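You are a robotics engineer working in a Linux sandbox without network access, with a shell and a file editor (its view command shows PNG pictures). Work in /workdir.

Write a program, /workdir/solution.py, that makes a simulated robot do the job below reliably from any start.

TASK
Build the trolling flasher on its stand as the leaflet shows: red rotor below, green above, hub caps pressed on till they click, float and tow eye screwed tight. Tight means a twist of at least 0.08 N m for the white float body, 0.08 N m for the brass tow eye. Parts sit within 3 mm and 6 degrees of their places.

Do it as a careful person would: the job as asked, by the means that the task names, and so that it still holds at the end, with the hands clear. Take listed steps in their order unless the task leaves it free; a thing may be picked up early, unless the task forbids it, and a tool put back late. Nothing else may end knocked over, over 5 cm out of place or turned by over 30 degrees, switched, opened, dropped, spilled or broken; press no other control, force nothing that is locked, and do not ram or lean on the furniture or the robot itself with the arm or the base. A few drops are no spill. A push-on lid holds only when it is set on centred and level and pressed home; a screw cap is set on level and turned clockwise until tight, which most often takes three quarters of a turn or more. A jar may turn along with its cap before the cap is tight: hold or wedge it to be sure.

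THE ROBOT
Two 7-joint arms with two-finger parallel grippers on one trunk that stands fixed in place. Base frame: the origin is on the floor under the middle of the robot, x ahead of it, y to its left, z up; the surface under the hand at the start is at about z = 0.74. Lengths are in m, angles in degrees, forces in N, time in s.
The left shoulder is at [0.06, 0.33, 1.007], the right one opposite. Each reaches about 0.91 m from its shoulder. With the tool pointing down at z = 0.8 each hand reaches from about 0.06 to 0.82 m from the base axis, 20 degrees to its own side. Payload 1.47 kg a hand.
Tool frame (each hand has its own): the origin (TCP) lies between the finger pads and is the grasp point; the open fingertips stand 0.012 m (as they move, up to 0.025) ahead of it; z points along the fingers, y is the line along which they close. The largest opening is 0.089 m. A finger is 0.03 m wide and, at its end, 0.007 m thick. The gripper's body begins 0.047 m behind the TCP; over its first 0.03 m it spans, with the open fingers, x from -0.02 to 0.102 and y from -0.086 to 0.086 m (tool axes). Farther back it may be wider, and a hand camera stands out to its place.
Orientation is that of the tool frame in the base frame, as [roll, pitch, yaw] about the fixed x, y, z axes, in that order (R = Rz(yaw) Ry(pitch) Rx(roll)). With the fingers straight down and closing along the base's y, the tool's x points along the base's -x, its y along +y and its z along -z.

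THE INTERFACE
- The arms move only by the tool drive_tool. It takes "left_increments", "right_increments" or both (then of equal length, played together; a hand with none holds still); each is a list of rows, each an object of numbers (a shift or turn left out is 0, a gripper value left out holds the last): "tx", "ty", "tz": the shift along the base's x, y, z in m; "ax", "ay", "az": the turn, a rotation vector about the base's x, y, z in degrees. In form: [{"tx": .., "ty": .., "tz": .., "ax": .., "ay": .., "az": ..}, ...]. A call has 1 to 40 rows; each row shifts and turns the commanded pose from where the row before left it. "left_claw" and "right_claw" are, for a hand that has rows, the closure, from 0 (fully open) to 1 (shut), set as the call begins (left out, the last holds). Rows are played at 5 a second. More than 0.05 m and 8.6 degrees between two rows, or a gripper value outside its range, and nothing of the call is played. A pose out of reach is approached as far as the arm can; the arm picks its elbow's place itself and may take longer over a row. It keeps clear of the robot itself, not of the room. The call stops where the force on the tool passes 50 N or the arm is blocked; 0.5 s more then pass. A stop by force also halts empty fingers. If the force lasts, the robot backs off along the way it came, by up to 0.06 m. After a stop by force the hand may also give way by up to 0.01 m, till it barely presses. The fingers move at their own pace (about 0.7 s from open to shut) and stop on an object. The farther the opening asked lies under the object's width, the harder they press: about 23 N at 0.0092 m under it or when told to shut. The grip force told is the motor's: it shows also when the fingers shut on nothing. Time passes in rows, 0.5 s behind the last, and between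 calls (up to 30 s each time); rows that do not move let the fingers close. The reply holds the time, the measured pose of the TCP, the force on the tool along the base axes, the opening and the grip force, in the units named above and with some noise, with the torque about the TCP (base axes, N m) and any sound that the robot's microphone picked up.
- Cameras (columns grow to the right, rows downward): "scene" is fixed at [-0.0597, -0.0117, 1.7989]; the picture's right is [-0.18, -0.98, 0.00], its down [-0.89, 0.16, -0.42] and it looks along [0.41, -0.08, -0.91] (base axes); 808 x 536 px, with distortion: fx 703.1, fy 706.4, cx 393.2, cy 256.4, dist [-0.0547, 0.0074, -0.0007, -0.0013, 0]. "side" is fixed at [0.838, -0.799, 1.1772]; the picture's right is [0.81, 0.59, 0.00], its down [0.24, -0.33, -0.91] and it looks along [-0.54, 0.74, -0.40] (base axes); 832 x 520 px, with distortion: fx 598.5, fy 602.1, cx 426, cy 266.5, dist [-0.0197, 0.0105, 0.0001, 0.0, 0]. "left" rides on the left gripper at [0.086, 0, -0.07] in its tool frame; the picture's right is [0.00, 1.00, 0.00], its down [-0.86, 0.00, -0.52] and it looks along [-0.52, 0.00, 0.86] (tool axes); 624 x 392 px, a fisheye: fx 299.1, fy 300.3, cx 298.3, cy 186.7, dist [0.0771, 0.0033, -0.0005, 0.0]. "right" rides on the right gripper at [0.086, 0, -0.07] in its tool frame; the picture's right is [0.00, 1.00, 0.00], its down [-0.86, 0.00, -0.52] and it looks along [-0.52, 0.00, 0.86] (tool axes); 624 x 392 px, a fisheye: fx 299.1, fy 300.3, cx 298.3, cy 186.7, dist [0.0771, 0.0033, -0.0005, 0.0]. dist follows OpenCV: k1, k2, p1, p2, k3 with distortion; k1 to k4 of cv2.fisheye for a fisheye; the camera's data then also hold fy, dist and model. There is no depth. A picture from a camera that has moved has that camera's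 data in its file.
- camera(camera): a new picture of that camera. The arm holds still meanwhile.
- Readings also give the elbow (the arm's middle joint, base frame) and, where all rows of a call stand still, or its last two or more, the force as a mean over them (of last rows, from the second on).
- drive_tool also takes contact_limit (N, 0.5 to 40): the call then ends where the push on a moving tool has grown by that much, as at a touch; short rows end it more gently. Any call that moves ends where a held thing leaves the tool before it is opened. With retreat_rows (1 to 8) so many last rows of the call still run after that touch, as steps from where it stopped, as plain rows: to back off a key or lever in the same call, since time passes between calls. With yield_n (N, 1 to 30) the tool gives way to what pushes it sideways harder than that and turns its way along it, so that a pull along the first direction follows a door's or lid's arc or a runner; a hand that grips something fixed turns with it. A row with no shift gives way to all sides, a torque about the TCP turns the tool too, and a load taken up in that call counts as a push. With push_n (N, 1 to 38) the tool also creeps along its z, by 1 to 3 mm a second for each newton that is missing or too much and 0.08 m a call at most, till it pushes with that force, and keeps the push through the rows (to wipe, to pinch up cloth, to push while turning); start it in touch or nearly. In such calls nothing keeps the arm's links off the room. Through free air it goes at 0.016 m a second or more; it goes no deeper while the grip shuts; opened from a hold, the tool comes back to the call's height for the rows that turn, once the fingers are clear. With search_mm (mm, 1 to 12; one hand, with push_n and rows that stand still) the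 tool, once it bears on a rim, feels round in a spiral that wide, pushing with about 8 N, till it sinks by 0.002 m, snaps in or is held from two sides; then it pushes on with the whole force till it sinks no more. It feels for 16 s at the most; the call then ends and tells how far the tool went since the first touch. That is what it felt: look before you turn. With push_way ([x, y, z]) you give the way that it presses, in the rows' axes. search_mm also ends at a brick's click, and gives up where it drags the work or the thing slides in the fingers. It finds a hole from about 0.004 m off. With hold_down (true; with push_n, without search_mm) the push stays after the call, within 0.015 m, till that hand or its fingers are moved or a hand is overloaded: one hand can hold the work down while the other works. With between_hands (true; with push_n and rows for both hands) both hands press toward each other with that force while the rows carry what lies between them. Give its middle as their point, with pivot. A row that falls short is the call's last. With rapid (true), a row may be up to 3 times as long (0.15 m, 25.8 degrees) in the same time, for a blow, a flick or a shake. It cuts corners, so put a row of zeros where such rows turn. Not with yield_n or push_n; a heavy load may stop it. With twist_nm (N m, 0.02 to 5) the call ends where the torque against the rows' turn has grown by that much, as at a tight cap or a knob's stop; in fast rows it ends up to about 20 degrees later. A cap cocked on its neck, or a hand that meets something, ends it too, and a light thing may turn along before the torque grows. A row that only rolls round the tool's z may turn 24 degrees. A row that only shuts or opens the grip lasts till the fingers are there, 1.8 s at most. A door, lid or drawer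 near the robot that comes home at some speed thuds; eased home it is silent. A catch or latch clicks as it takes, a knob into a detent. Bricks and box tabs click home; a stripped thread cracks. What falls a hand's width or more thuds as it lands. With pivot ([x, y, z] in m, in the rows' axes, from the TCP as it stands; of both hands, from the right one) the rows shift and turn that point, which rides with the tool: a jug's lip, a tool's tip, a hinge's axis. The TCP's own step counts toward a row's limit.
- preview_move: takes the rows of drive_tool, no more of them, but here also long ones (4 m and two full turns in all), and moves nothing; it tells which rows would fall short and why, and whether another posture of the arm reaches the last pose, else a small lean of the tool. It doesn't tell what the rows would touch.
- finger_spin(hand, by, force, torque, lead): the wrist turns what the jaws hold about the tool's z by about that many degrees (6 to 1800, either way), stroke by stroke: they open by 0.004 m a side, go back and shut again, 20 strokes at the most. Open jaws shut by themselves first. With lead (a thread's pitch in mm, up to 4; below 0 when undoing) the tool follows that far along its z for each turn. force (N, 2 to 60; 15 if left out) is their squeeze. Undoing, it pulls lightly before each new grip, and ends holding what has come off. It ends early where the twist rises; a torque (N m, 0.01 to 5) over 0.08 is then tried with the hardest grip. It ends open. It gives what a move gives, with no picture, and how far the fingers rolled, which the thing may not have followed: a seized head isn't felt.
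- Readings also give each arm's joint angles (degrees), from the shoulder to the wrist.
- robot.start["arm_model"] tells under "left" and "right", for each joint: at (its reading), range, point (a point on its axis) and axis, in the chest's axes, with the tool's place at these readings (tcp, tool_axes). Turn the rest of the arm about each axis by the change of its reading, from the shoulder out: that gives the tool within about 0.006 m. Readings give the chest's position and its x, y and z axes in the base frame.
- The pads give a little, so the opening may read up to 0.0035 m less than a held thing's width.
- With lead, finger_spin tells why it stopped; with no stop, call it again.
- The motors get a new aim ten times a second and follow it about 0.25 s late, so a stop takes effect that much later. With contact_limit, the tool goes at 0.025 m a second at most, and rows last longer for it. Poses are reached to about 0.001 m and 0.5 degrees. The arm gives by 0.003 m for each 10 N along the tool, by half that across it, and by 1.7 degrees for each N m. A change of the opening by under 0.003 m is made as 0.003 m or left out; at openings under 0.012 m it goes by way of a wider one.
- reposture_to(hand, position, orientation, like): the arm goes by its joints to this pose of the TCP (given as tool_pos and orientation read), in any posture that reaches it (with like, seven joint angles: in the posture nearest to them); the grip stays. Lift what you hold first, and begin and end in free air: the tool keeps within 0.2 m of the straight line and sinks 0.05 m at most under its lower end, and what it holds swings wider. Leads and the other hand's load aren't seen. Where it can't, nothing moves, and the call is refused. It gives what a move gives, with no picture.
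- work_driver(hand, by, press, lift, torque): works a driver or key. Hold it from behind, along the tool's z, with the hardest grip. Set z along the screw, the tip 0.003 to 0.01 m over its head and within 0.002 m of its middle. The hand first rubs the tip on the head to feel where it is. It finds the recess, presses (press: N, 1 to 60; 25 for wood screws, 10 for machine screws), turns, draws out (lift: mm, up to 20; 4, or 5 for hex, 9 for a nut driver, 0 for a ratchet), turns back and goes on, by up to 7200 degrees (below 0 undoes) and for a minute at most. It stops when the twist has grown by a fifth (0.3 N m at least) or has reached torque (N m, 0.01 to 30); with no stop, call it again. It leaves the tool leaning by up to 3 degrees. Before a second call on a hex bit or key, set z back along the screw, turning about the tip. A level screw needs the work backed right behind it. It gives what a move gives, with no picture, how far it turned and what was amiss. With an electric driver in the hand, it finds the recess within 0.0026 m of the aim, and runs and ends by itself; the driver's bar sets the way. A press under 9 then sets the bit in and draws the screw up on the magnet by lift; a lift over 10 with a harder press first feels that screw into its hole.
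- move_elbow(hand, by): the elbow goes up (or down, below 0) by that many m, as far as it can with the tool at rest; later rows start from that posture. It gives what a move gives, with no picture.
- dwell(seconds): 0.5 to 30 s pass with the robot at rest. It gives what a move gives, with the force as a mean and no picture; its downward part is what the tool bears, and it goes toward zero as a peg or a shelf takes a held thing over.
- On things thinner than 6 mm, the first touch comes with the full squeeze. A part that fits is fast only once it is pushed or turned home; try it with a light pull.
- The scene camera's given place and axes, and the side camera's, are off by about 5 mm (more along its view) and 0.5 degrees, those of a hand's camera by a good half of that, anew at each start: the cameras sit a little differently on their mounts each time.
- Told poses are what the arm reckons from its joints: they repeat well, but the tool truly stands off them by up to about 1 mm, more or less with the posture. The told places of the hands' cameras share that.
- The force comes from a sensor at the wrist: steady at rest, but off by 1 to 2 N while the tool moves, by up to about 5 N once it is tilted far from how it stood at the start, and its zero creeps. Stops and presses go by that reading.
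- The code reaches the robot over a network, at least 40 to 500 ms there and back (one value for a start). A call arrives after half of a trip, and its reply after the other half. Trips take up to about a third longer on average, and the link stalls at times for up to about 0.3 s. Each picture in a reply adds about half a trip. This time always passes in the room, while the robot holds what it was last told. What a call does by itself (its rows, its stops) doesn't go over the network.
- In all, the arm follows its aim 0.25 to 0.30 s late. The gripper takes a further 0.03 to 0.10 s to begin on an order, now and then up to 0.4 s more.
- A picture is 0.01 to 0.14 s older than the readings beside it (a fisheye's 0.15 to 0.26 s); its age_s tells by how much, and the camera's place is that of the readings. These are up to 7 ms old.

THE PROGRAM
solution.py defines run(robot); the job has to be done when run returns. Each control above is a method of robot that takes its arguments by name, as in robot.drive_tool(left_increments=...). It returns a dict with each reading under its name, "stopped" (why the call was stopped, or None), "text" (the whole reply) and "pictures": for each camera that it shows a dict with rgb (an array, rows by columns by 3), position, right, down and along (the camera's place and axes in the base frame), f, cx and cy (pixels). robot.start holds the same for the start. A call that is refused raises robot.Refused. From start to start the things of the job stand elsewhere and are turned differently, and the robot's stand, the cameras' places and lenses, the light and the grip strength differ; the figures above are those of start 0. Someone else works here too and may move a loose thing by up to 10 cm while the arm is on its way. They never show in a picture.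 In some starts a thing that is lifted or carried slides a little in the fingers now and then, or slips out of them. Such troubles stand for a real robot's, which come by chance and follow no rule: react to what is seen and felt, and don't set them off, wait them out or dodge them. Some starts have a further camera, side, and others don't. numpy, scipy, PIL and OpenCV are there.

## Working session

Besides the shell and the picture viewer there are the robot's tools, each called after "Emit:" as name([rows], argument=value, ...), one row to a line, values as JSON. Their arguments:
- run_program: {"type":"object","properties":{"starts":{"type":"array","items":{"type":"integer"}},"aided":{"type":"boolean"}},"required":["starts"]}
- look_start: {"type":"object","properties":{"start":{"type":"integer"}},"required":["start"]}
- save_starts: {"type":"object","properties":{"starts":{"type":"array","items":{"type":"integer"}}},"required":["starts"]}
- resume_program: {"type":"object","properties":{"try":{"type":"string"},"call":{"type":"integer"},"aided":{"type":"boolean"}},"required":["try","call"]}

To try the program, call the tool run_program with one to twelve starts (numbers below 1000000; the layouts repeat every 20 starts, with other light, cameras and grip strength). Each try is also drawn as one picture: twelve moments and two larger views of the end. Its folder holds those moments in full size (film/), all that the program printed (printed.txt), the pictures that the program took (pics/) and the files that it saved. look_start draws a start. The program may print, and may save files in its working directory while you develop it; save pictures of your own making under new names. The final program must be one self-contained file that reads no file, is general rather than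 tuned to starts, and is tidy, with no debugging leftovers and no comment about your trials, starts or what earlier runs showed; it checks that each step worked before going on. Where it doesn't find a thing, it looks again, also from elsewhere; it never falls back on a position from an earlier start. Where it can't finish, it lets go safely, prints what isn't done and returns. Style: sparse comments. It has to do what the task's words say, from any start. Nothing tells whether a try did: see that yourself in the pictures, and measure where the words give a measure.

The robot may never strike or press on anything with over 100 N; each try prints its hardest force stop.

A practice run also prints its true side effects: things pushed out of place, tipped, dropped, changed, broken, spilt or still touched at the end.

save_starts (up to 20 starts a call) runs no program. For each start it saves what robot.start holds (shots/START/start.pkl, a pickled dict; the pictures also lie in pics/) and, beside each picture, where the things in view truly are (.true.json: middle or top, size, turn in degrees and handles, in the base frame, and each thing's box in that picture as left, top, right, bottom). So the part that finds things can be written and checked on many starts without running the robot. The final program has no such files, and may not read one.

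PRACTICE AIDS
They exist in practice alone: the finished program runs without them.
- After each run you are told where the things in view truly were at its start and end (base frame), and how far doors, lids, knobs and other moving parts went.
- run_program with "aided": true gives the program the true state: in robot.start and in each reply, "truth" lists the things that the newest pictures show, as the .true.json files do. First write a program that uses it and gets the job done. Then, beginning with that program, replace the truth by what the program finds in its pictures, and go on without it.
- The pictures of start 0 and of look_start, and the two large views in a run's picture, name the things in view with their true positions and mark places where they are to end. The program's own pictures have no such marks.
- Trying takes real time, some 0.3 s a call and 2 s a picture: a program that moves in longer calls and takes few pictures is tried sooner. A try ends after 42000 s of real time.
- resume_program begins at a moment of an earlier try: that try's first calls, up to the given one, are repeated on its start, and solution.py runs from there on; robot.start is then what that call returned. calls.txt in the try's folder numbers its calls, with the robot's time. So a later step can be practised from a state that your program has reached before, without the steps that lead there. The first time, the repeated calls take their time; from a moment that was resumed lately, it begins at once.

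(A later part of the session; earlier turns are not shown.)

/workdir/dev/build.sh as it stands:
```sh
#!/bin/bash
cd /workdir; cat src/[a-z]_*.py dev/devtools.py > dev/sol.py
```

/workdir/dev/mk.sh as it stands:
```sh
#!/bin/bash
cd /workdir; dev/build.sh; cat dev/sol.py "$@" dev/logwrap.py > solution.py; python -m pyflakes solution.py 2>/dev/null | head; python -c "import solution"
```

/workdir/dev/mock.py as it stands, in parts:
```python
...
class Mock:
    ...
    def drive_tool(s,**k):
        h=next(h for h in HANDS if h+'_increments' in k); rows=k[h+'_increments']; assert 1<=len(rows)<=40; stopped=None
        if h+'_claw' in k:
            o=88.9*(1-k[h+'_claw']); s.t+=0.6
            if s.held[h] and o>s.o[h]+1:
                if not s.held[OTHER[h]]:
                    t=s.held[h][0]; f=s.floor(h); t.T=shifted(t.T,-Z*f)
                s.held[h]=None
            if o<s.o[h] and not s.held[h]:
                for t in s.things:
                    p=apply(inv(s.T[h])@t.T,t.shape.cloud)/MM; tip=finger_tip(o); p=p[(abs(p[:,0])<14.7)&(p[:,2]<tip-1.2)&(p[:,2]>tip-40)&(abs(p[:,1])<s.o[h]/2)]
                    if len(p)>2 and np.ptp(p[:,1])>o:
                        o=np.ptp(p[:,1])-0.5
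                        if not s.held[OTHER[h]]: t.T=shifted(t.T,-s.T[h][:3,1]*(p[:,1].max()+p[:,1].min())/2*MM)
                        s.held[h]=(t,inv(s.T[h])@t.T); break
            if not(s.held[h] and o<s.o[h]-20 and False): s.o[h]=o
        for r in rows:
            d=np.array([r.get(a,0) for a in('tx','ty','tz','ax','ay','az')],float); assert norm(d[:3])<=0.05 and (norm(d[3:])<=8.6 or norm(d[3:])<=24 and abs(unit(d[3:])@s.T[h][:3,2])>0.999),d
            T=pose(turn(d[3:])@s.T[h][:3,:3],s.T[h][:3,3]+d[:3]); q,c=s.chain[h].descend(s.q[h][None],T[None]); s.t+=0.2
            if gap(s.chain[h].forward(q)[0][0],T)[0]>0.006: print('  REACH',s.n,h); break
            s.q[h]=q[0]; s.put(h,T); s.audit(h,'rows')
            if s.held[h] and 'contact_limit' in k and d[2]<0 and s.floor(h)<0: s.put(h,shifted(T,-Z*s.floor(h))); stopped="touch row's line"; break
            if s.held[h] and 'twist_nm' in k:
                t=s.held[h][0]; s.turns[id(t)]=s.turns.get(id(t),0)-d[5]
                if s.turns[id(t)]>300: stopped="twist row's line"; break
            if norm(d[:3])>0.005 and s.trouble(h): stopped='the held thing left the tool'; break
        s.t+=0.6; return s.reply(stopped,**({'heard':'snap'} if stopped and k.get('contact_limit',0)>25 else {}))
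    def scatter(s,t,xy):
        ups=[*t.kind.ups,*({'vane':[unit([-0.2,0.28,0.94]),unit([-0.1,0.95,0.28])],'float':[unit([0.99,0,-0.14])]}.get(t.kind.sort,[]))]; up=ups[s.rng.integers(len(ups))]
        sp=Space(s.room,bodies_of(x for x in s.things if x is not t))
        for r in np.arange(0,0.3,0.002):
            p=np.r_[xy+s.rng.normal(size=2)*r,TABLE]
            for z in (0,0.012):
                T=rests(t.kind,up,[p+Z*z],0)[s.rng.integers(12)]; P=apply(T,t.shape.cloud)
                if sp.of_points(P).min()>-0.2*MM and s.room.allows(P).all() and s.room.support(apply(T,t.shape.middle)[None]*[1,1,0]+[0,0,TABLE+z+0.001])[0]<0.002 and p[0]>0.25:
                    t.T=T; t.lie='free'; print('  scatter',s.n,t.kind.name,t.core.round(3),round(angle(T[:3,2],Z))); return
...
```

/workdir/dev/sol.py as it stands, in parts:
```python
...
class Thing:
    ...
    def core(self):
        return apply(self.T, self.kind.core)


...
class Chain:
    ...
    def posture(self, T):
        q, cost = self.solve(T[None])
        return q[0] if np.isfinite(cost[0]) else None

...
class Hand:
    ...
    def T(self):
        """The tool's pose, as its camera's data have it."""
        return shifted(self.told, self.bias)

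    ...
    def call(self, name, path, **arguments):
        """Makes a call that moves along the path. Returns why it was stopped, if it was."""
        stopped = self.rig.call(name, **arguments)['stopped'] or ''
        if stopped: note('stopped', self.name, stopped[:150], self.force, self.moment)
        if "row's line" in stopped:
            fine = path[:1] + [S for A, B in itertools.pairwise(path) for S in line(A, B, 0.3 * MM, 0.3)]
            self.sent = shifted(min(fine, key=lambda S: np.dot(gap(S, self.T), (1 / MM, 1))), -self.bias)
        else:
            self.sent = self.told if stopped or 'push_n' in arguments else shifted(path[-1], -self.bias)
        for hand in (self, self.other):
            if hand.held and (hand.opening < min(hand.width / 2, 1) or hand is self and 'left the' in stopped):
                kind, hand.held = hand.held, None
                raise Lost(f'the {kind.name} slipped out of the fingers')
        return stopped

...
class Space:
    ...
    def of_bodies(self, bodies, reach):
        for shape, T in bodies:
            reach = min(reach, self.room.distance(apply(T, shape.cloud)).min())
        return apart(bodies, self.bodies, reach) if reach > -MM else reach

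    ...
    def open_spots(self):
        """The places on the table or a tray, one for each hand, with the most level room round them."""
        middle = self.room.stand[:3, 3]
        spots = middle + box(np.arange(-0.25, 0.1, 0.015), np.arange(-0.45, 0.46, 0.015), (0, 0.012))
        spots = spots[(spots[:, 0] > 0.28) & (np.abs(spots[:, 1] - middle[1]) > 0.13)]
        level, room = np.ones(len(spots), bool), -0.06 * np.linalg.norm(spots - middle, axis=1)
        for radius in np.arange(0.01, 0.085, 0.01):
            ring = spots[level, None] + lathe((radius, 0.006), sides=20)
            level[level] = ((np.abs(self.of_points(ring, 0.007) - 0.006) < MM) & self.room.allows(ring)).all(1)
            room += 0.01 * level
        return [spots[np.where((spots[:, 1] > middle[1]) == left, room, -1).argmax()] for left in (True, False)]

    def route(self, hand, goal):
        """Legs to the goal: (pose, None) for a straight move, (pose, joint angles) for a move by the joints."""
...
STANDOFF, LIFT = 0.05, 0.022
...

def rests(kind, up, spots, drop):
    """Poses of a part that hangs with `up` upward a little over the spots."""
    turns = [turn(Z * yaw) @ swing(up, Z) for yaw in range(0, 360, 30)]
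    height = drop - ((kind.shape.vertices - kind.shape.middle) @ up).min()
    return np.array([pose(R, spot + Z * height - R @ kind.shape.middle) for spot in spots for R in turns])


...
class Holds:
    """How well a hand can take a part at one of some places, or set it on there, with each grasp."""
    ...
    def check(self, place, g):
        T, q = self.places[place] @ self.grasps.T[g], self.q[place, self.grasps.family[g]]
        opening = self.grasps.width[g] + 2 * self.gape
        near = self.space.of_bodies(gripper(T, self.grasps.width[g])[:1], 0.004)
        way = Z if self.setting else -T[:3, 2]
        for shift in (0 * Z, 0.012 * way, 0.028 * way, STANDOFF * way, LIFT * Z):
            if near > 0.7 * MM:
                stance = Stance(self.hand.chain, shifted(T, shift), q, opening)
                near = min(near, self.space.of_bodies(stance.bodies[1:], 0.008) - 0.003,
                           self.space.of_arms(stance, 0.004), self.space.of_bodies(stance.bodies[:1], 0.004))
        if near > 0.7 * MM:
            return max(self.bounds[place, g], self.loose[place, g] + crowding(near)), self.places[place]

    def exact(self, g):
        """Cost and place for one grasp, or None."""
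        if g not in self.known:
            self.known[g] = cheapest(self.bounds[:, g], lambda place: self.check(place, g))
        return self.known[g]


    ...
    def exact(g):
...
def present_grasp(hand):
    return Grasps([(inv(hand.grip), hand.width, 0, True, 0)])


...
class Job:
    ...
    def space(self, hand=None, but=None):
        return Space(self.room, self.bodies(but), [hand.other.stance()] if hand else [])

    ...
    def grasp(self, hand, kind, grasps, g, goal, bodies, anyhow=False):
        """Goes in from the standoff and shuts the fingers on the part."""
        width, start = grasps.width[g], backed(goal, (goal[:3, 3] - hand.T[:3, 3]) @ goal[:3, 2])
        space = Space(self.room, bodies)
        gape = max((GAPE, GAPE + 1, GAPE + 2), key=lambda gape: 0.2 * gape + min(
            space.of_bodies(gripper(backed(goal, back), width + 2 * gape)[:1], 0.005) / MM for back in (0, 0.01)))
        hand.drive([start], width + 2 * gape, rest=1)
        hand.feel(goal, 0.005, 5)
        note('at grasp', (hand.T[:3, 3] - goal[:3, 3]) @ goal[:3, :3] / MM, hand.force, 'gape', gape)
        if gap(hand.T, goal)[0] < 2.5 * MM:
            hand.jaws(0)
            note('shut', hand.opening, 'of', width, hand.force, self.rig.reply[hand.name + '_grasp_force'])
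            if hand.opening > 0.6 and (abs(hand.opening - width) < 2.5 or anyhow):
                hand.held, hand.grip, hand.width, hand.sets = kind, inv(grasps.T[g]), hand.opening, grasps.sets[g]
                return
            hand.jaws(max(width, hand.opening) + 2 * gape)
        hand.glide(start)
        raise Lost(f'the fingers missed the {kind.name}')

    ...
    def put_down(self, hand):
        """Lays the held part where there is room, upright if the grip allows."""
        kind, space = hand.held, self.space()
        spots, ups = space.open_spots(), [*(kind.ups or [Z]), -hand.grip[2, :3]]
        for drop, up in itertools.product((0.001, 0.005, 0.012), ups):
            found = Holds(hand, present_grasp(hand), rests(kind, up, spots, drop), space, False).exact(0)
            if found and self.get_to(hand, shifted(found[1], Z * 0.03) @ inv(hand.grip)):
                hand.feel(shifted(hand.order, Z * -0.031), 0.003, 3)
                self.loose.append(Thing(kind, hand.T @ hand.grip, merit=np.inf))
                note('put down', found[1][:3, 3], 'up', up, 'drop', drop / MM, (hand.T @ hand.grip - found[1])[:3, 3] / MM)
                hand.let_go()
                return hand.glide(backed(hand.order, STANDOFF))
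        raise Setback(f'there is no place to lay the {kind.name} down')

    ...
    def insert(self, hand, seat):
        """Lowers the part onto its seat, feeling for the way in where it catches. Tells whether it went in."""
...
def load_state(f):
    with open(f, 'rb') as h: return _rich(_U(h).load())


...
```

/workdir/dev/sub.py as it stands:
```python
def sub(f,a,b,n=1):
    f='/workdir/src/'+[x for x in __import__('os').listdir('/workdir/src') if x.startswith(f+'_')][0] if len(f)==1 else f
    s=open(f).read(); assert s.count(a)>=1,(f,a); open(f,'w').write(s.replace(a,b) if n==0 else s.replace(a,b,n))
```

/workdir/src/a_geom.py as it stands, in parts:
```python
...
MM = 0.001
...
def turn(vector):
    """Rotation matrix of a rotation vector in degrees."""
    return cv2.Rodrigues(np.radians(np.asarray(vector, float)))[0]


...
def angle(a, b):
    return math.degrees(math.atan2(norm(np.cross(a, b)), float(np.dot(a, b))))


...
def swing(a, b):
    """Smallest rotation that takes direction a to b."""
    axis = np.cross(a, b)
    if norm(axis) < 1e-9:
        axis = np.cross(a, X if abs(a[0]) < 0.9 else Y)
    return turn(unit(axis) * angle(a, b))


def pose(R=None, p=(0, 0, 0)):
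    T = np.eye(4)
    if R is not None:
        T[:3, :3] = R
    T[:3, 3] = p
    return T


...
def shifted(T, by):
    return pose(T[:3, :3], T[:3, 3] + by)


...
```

```bash
cd /workdir; pkill -f mock.py; cat > tmp/ed.py <<'E'
import sys; sys.path.insert(0,'dev')
from sub import sub
sub('dev/mock.py',"o=np.ptp(p[:,1])-0.5","o=np.ptp(p[:,1])+0.1")
sub('l',"hand.opening > 0.6 and","hand.opening > 0.5 and")
sub('i',"min(hand.width / 2, 1)","min(hand.width / 3, 1)")
sub('i',"""            room += 0.01 * level
""","""            room += 0.01 * level
            if not level.any():
                break
""")
sub('j',"""        if near > 0.7 * MM:
            return max(self.bounds""","""        if near > 0.7 * MM and self.hand.chain.posture(shifted(T, STANDOFF * way)) is not None:
            return max(self.bounds""")
sub('j','''def rests(kind, up, spots, drop):
    """Poses of a part that hangs with `up` upward a little over the spots."""
    turns = [turn(Z * yaw) @ swing(up, Z) for yaw in range(0, 360, 30)]
    height = drop - ((kind.shape.vertices - kind.shape.middle) @ up).min()
    return np.array([pose(R, spot + Z * height - R @ kind.shape.middle) for spot in spots for R in turns])
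''','''def rests(kind, up, spots, drop, space):
    """Free poses of a part that hangs with `up` upward a little over the spots."""
    turns = [turn(Z * yaw) @ swing(up, Z) for yaw in range(0, 360, 30)]
    height = drop - ((kind.shape.vertices - kind.shape.middle) @ up).min()
    poses = [pose(R, spot + Z * height - R @ kind.shape.middle) for spot in spots for R in turns]
    return np.array([T for T in poses if space.of_bodies([(kind.shape, T)], 0.002) > 0.5 * MM])
''')
sub('l',"""            found = Holds(hand, present_grasp(hand), rests(kind, up, spots, drop), space, False).exact(0)
""","""            places = rests(kind, up, spots, drop, space)
            found = len(places) and Holds(hand, present_grasp(hand), places, space, False).exact(0)
""")
sub('dev/mock.py',"T=rests(t.kind,up,[p+Z*z],0)[s.rng.integers(12)]; P","R=turn(Z*s.rng.uniform(0,360))@swing(up,Z); T=pose(R,p+Z*(z-((t.shape.vertices-t.shape.middle)@up).min())-R@t.shape.middle); P")
E
python tmp/ed.py; dev/mk.sh; export OMP_NUM_THREADS=1; (timeout 570 python -u dev/mock.py 13 1 5 > tmp/o1 2>&1 &); timeout 570 python -u dev/mock.py 7 17 10 2>&1 | tail -40; cat tmp/o1 | tail -40
```

```text
start 7   HIT 180 left rows -3.7
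  HIT 186 left rows -773.6
  HIT 186 left rows -765.7
Not done: bead, eye (there is no bead to be had)
  sim 747 calls 544 pics 171 cpu 111
[187 t253 c32] SETBACK Setback the red vane had to be moved into the open
[193 t265 c34] SETBACK Lost the red vane is not where it was
[209 t292 c38] SETBACK Setback the red vane had to be moved into the open
[331 t478 c58] SETBACK Lost the bead is not in its place
[538 t740 c100] SETBACK Lost there is no bead to be had
[538 t740 c102] SETBACK Lost there is no bead to be had
[538 t740 c103] SETBACK Lost there is no bead to be had
[538 t740 c104] SETBACK Lost there is no bead to be had
[538 t740 c106] SETBACK Lost there is no bead to be had
[538 t740 c107] SETBACK Lost there is no bead to be had
[538 t740 c109] SETBACK Lost there is no bead to be had
[538 t740 c111] SETBACK Lost there is no bead to be had
start 17 The flasher is built.
  sim 807 calls 582 pics 176 cpu 100
[172 t217 c138] SETBACK Setback the red vane had to be moved into the open
[532 t710 c204] SETBACK Setback the eye had to be moved into the open
start 10 The flasher is built.
  sim 689 calls 515 pics 164 cpu 90
start 13   HIT 165 left rows -0.8
The flasher is built.
  sim 795 calls 581 pics 178 cpu 101
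[172 t207 c31] SETBACK Setback the red vane had to be moved into the open
[532 t700 c95] SETBACK Setback the eye had to be moved into the open
start 1   HIT 75 left rows -0.8
  HIT 75 left rows -2.9
  HIT 75 left rows -5.0
  HIT 76 left rows -3.0
The flasher is built.
  sim 827 calls 604 pics 180 cpu 105
[480 t637 c178] SETBACK Lost the fingers missed the green cap
[556 t738 c197] SETBACK Setback the eye had to be moved into the open
start 5 
```

```bash
cd /workdir; awk -F'[][ ]' '$2>=172 && $2<=212' tmp/mock7/notes.txt | cut -c1-170; echo; awk -F'[][ ]' '$2>=315 && $2<=338' tmp/mock7/notes.txt | cut -c1-170; echo; awk -F'[][ ]' '$2>=66 && $2<=77' tmp/mock1/notes.txt | cut -c1-170; awk -F'[][ ]' '$2>=468 && $2<=492' tmp/mock1/notes.txt | cut -c1-170; awk -F'[][ ]' '$2>=155 && $2<=175' tmp/mock13/notes.txt | cut -c1-170
```

```text
[174 t227 c31] examined red vane free 1092.52 moved [0.06 0.1 0.15] tilt 55.29 55.31 0.99 0.82
[174 t227 c31] no plan
[174 t227 c32] plan 6.23 left width 16.01 q 5.25 lean 0.0 move rough
[174 t227 c32] making way for left
[177 t233 c32] last look [-0. 0. 0.08] 0.09 0.99 0.82
[180 t238 c32] at grasp [0.1 0.2 0.04] [0. 0. 0.] gape 4.5
[181 t239 c32] shut 5.78 of 16.01 [0. 0. 0.] 0
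[185 t250 c32] put down [0.44 0.46 0.75] up [0. 0. 1.] drop 1.0 [-0.03 -0.25 -1.14]
[187 t253 c32] SETBACK Setback the red vane had to be moved into the open
[187 t253 c32] ======== step 6 red vane []
[189 t255 c33] making way for left
[189 t255 c33] by way of the park left
[193 t265 c34] examined red vane free 0 moved [-0.06 1.83 4.31] tilt 0.0 11.21 0.0 0.05
[193 t265 c34] SETBACK Lost the red vane is not where it was
[193 t265 c34] ======== step 6 red vane []
[197 t270 c37] examined red vane free 1143.16 moved [-0.1 0.09 -0.15] tilt 55.42 55.21 0.99 0.82
[197 t270 c37] no plan
[197 t270 c38] plan 2.74 left width 22.99 q 2.17 lean 0.0 move rough
[199 t274 c38] last look [ 0.08 -0.01 0.37] 0.13 0.99 0.86
[202 t278 c38] at grasp [ 0.35 -0.29 0.06] [0. 0. 0.] gape 4.5
[203 t280 c38] shut 23.1 of 22.99 [0. 0. 0.] 0
[207 t290 c38] stopped left touch row's line [0. 0. 0.] [0. 0. 0.]
[207 t290 c38] put down [0.4 0.47 0.75] up [ 0.27 -0.78 0.57] drop 1.0 [ 0.08 -0.63 -0.87]
[209 t292 c38] SETBACK Setback the red vane had to be moved into the open
[209 t292 c38] ======== step 6 red vane []
[212 t297 c39] examined red vane free 1445.11 moved [-0.04 0.46 -0.07] tilt 55.21 55.42 0.99 0.9
[212 t297 c40] plan 4.51 left width 12 q 1.68 lean 51.14 set model

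[317 t459 c56] at grasp [ 0.07 0.97 -0.17] [0. 0. 0.] gape 4.5
[318 t461 c56] shut 14.87 of 14.8 [0. 0. 0.] 0
[319 t461 c56] ======== step 9 bead ['left']
[322 t466 c57] sight [-0.21 -1. -0.17] [ 0.48 -0.61 0.63] apart [-0.63 0.21 0.66] 0.97 0.8
[322 t466 c57] grip left [ 0.58 0.02 -0.52] [-0. -1.03 0.01] judge 1.0 0.9 opening 14.87
[325 t468 c57] sight [-0.24 -1.25 1.12] [ 0.51 -0.61 0.53] apart [-0.55 0.35 -0.56] 0.97 0.81
[325 t468 c57] grip left [-0.6 -0.09 0.13] [-0.04 0.14 0.13] judge 1.0 0.93 opening 14.87
[328 t469 c57] before descent [-0.23 0.09 69.97] entry 67.0 lean 73.33
[329 t475 c57] down [-0.23 0.09 -2.03] [0. 0. 0.]
[331 t478 c58] on tower bead [ 5.12 -0.74 -0.02] [ 0.24 0.89 -1.86] 0.0 0.17
[331 t478 c58] SETBACK Lost the bead is not in its place
[331 t478 c58] ======== step 9 bead []
[334 t480 c59] making way for left

[69 t92 c114] sight [-0.12 0.09 -0.53] [-0.18 -0.16 0.3 ] apart [ 0.37 -0.1 0.37] 0.94 0.85
[69 t92 c114] grip left [ 0.03 -0.02 -0.47] [-0.06 -0.05 -0.05] judge 0.99 0.89 opening 14.62
[72 t93 c114] sight [-0.39 0.01 -0.51] [ 0.03 -0.34 0.61] apart [ 0.61 -0.17 0.26] 0.95 0.88
[72 t93 c114] grip left [-0.07 0. -0. ] [ 0.03 0.04 -0.05] judge 0.99 0.91 opening 14.62
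[75 t95 c114] before descent [-0.11 0.04 45.51] entry 43.0 lean 0.38
[76 t99 c114] stopped left touch row's line [0. 0. 0.] [0. 0. 0.]
[76 t99 c114] down [-0.11 0.06 0.18] [0. 0. 0.]
[468 t617 c177] making way for right
[469 t620 c178] by way of the park right
[473 t628 c178] grip right [0.37 0.02 0.75] [-0.02 0.22 0.02] judge 0.94 0.63 opening 47.06
[477 t633 c178] at grasp [ 0.71 -0.05 0.12] [0. 0. 0.] gape 4.5
[478 t635 c178] shut 0.0 of 17.4 [0. 0. 0.] 0
[480 t637 c178] SETBACK Lost the fingers missed the green cap
[483 t645 c179] put down [ 0.34 -0.16 0.76] up [-0. -0. -1.] drop 1.0 [ 0.31 -0.2 -1.22]
[485 t647 c179] ======== step 15 green cap []
[489 t654 c180] examined green cap flat 1686.01 moved [-0.03 -0.2 -0.18] tilt 0.25 0.1 1.0 0.76
[489 t654 c181] plan 1.9 right width 17.4 q 1.89 lean 0.1 set model
[491 t655 c181] last look [-0.13 0.1 -0.16] 0.04 1.0 0.81
[159 t187 c30] examined red vane free 1318.54 moved [-0.06 -0.22 0.14] tilt 27.94 28.46 0.99 0.88
[159 t187 c30] no plan
[159 t187 c30] plan 5.77 left width 37.7 q 4.89 lean 0.0 move rough
[162 t192 c31] last look [0.06 0.06 0.15] 0.19 0.94 0.94
[165 t196 c31] at grasp [-0.1 0.22 -0.06] [0. 0. 0.] gape 4.5
[166 t198 c31] shut 28.29 of 37.7 [0. 0. 0.] 0
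[170 t204 c31] put down [0.5 0.43 0.75] up [0. 0. 1.] drop 1.0 [ 0.37 -0.09 -0.99]
[172 t207 c31] SETBACK Setback the red vane had to be moved into the open
[172 t207 c31] ======== step 6 red vane []
```

```bash
cd /workdir; awk -F'[][ ]' '$2>=452 && $2<=468' tmp/mock1/notes.txt | cut -c1-170; awk -F'[][ ]' '$2>=30 && $2<=66' tmp/mock1/notes.txt | cut -c1-170; cat tmp/o1 | tail -5; python - <<'E'
import sys; sys.path.insert(0,'dev')
from util import *
room,th=load_state('tmp/world1.pkl')
for t in th: print(t.kind.name,t.core.round(3),round(angle(t.T[:3,2],Z)),round(t.merit))
E
```

```text
[452 t597 c174] before descent [-0.17 0.25 12.88] entry 10.0 lean 30.49
[453 t599 c174] stopped left touch row's line [0. 0. 0.] [0. 0. 0.]
[453 t599 c174] down [-0.18 0.26 0.59] [0. 0. 0.]
[455 t602 c174] on tower green vane [-0.12 0.46 0.4 ] [-0.19 -0.33 -0.15] 0.99 0.78
[455 t602 c174] ======== step 15 green cap []
[460 t606 c176] examined green cap free 1666.74 moved [ 0.71 0.05 -2.53] tilt 16.89 163.08 1.0 0.78
[460 t606 c177] plan 7.91 right width 47.0 q 2.69 lean 28.23 pass model
[462 t608 c177] last look [-0.29 -0.05 -0.07] 0.07 1.0 0.64
[465 t613 c177] at grasp [-0.16 -0.16 -0.89] [0. 0. 0.] gape 4.5
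[466 t614 c177] shut 47.06 of 47.0 [0. 0. 0.] 0
[467 t615 c177] ======== step 15 green cap ['right']
[467 t615 c177] hand over 2.89 width 17.4 q 1.89 at [0.32 0.33 0.88]
[468 t617 c177] making way for right
[33 t44 c107] examined bead flat 368.93 moved [-0.11 -0.05 -0.26] tilt 0.01 0.01 1.0 0.92
[33 t44 c108] plan 1.92 left width 14.8 q 1.87 lean 0.01 set model
[35 t45 c108] last look [-0.04 -0.09 -0.09] 0.0 1.0 0.95
[38 t50 c108] at grasp [ 0. 0.01 -0.31] [0. 0. 0.] gape 4.5
[39 t51 c108] shut 14.72 of 14.8 [0. 0. 0.] 0
[40 t52 c108] ======== step 1 bead ['left']
[42 t56 c109] sight [ 0.25 0.65 -0.24] [-0.33 0.04 0.23] apart [-0.04 0.01 0.28] 0.95 0.79
[42 t56 c109] grip left [ 0.23 -0.04 0.02] [-0.13 -0.56 -0. ] judge 1.0 0.92 opening 14.72
[45 t57 c109] sight [ 0.23 0.57 -0.42] [-0.2 0.12 0.03] apart [-0.07 0.2 0.41] 0.97 0.79
[45 t57 c109] grip left [-0.05 0.01 0.07] [-0.01 -0.27 0. ] judge 1.0 0.95 opening 14.72
[48 t58 c109] before descent [ 0.2 -0.35 57.56] entry 55.0 lean 0.88
[49 t64 c110] stopped left touch row's line [0. 0. 0.] [0. 0. 0.]
[49 t64 c110] down [ 0.2 -0.36 0.29] [0. 0. 0.]
[51 t66 c110] on tower bead [ 0.12 -0.35 -0. ] [ 0.38 -1.36 1.68] 0.96 0.96
[51 t66 c110] ======== step 2 red hub []
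[58 t74 c112] examined red hub flat 2940.2 moved [-0.13 -0.16 -0.14] tilt 0.07 0.11 1.0 0.88
[58 t74 c113] plan 1.2 left width 15 q 1.19 lean 0.11 set model
[60 t77 c113] last look [-0.12 0.01 -0.33] 0.02 1.0 0.92
[63 t81 c113] at grasp [ 0.1 -0.09 0.33] [0. 0. 0.] gape 4.5
[64 t83 c113] shut 14.62 of 15 [0. 0. 0.] 0
[65 t84 c113] ======== step 2 red hub ['left']
The flasher is built.
  sim 827 calls 604 pics 180 cpu 105
[480 t637 c178] SETBACK Lost the fingers missed the green cap
[556 t738 c197] SETBACK Setback the eye had to be moved into the open
start 5 red hub [0.34  0.479 0.759] 0 3067
red cap [0.34  0.405 0.754] 0 1866
red vane [0.387 0.539 0.748] 73 1429
red vane [0.465 0.521 0.766] 19 1189
red vane [0.421 0.421 0.768] 1 1308
red vane [0.398 0.279 0.766] 20 1258
green hub [ 0.358 -0.277  0.759] 0 3188
green cap [ 0.257 -0.203  0.75 ] 17 1277
green vane [ 0.24  -0.276  0.749] 73 933
green vane [ 0.356 -0.136  0.759] 75 1004
green vane [ 0.421 -0.243  0.768] 1 1498
green vane [ 0.42  -0.057  0.768] 1 1251
bead [0.282 0.553 0.746] 0 366
bead [ 0.292 -0.033  0.758] 0 276
bead [0.323 0.205 0.746] 0 340
float [ 0.335 -0.046  0.768] 100 1194
keel [0.33  0.247 0.756] 0 1017
eye [ 0.268 -0.066  0.75 ] 82 378
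```

```bash
cd /workdir; wc -l src/*.py; cat dev/mk.sh; tail -5 tmp/o1; ls runs | tail
```

```text
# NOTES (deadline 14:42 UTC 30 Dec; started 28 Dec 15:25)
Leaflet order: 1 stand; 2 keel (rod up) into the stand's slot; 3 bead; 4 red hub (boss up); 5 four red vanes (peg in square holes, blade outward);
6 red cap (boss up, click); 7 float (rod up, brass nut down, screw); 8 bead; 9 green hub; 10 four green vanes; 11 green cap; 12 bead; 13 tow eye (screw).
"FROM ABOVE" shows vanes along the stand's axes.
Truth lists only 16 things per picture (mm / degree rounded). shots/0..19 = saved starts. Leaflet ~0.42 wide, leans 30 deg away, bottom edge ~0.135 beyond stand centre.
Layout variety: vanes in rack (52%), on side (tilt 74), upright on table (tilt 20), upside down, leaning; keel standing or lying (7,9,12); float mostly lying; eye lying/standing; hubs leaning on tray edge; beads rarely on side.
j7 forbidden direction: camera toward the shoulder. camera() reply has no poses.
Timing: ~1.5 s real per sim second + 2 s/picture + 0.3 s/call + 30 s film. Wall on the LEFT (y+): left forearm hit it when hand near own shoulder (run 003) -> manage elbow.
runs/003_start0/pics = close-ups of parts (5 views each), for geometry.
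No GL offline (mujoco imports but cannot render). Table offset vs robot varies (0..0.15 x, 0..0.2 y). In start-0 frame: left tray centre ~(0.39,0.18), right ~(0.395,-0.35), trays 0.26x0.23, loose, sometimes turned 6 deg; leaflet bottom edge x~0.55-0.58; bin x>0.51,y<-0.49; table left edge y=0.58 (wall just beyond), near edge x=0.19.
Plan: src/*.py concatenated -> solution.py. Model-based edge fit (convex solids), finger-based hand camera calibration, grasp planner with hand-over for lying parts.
## Measured dims (mm)
vane (origin peg axis at block underside): block x -7.5..11,y+-6,z 0..11; peg +-4, 10 long, chamfer; blade centre z5.5, pitch red +30 / green -30 about x, tip 82, half width 15.3
hub r28 h11.5, boss r7.5 to 24, holes centre r17 half 4.1, bore r2.8; cap r23.5 h2, boss r8.7 to 10; bead r7.5 h12 (chamfers)
keel 36x12x32, rod r2.5 to 87; float nut r8 h7.4, r15 z15..35, band 21..29, r7 at 44, rod to 111; eye nut r7 h8, plate +-13 (~4 thick) to 30, hole r3.6 at 21.5
stand plate 120x120x14, block 56x30 to 33, slot 37x13; tray 235x265x12, rack x 18.5..43, y+-122.7, top 24 (tray frame); small pins on trays
dev/dims.py = dimension fitter; dev/util.py = crop/ortho/save helpers; dev/build.sh concatenates src -> dev/sol.py
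   106 src/a_geom.py
    93 src/b_shape.py
    91 src/c_parts.py
   208 src/d_view.py
    65 src/e_fit.py
   247 src/f_find.py
   137 src/g_room.py
    98 src/h_arm.py
   298 src/i_hand.py
   327 src/j_plan.py
    89 src/k_tower.py
   636 src/l_job.py
  2395 total
#!/bin/bash
cd /workdir; dev/build.sh; cat dev/sol.py "$@" dev/logwrap.py > solution.py; python -m pyflakes solution.py 2>/dev/null | head; python -c "import solution"
[631 t875 c341] SETBACK Setback the eye had to be moved into the open
[646 t899 c350] SETBACK Setback the eye had to be moved into the open
[661 t924 c359] SETBACK Setback the eye had to be moved into the open
[676 t949 c369] SETBACK Setback the eye had to be moved into the open
[691 t975 c377] SETBACK Setback the eye had to be moved into the open
007_start0
008_start0
009_start1
009_start3
009_start5
010_start2
010_start5
011_start2
011_start4
011_start5
```

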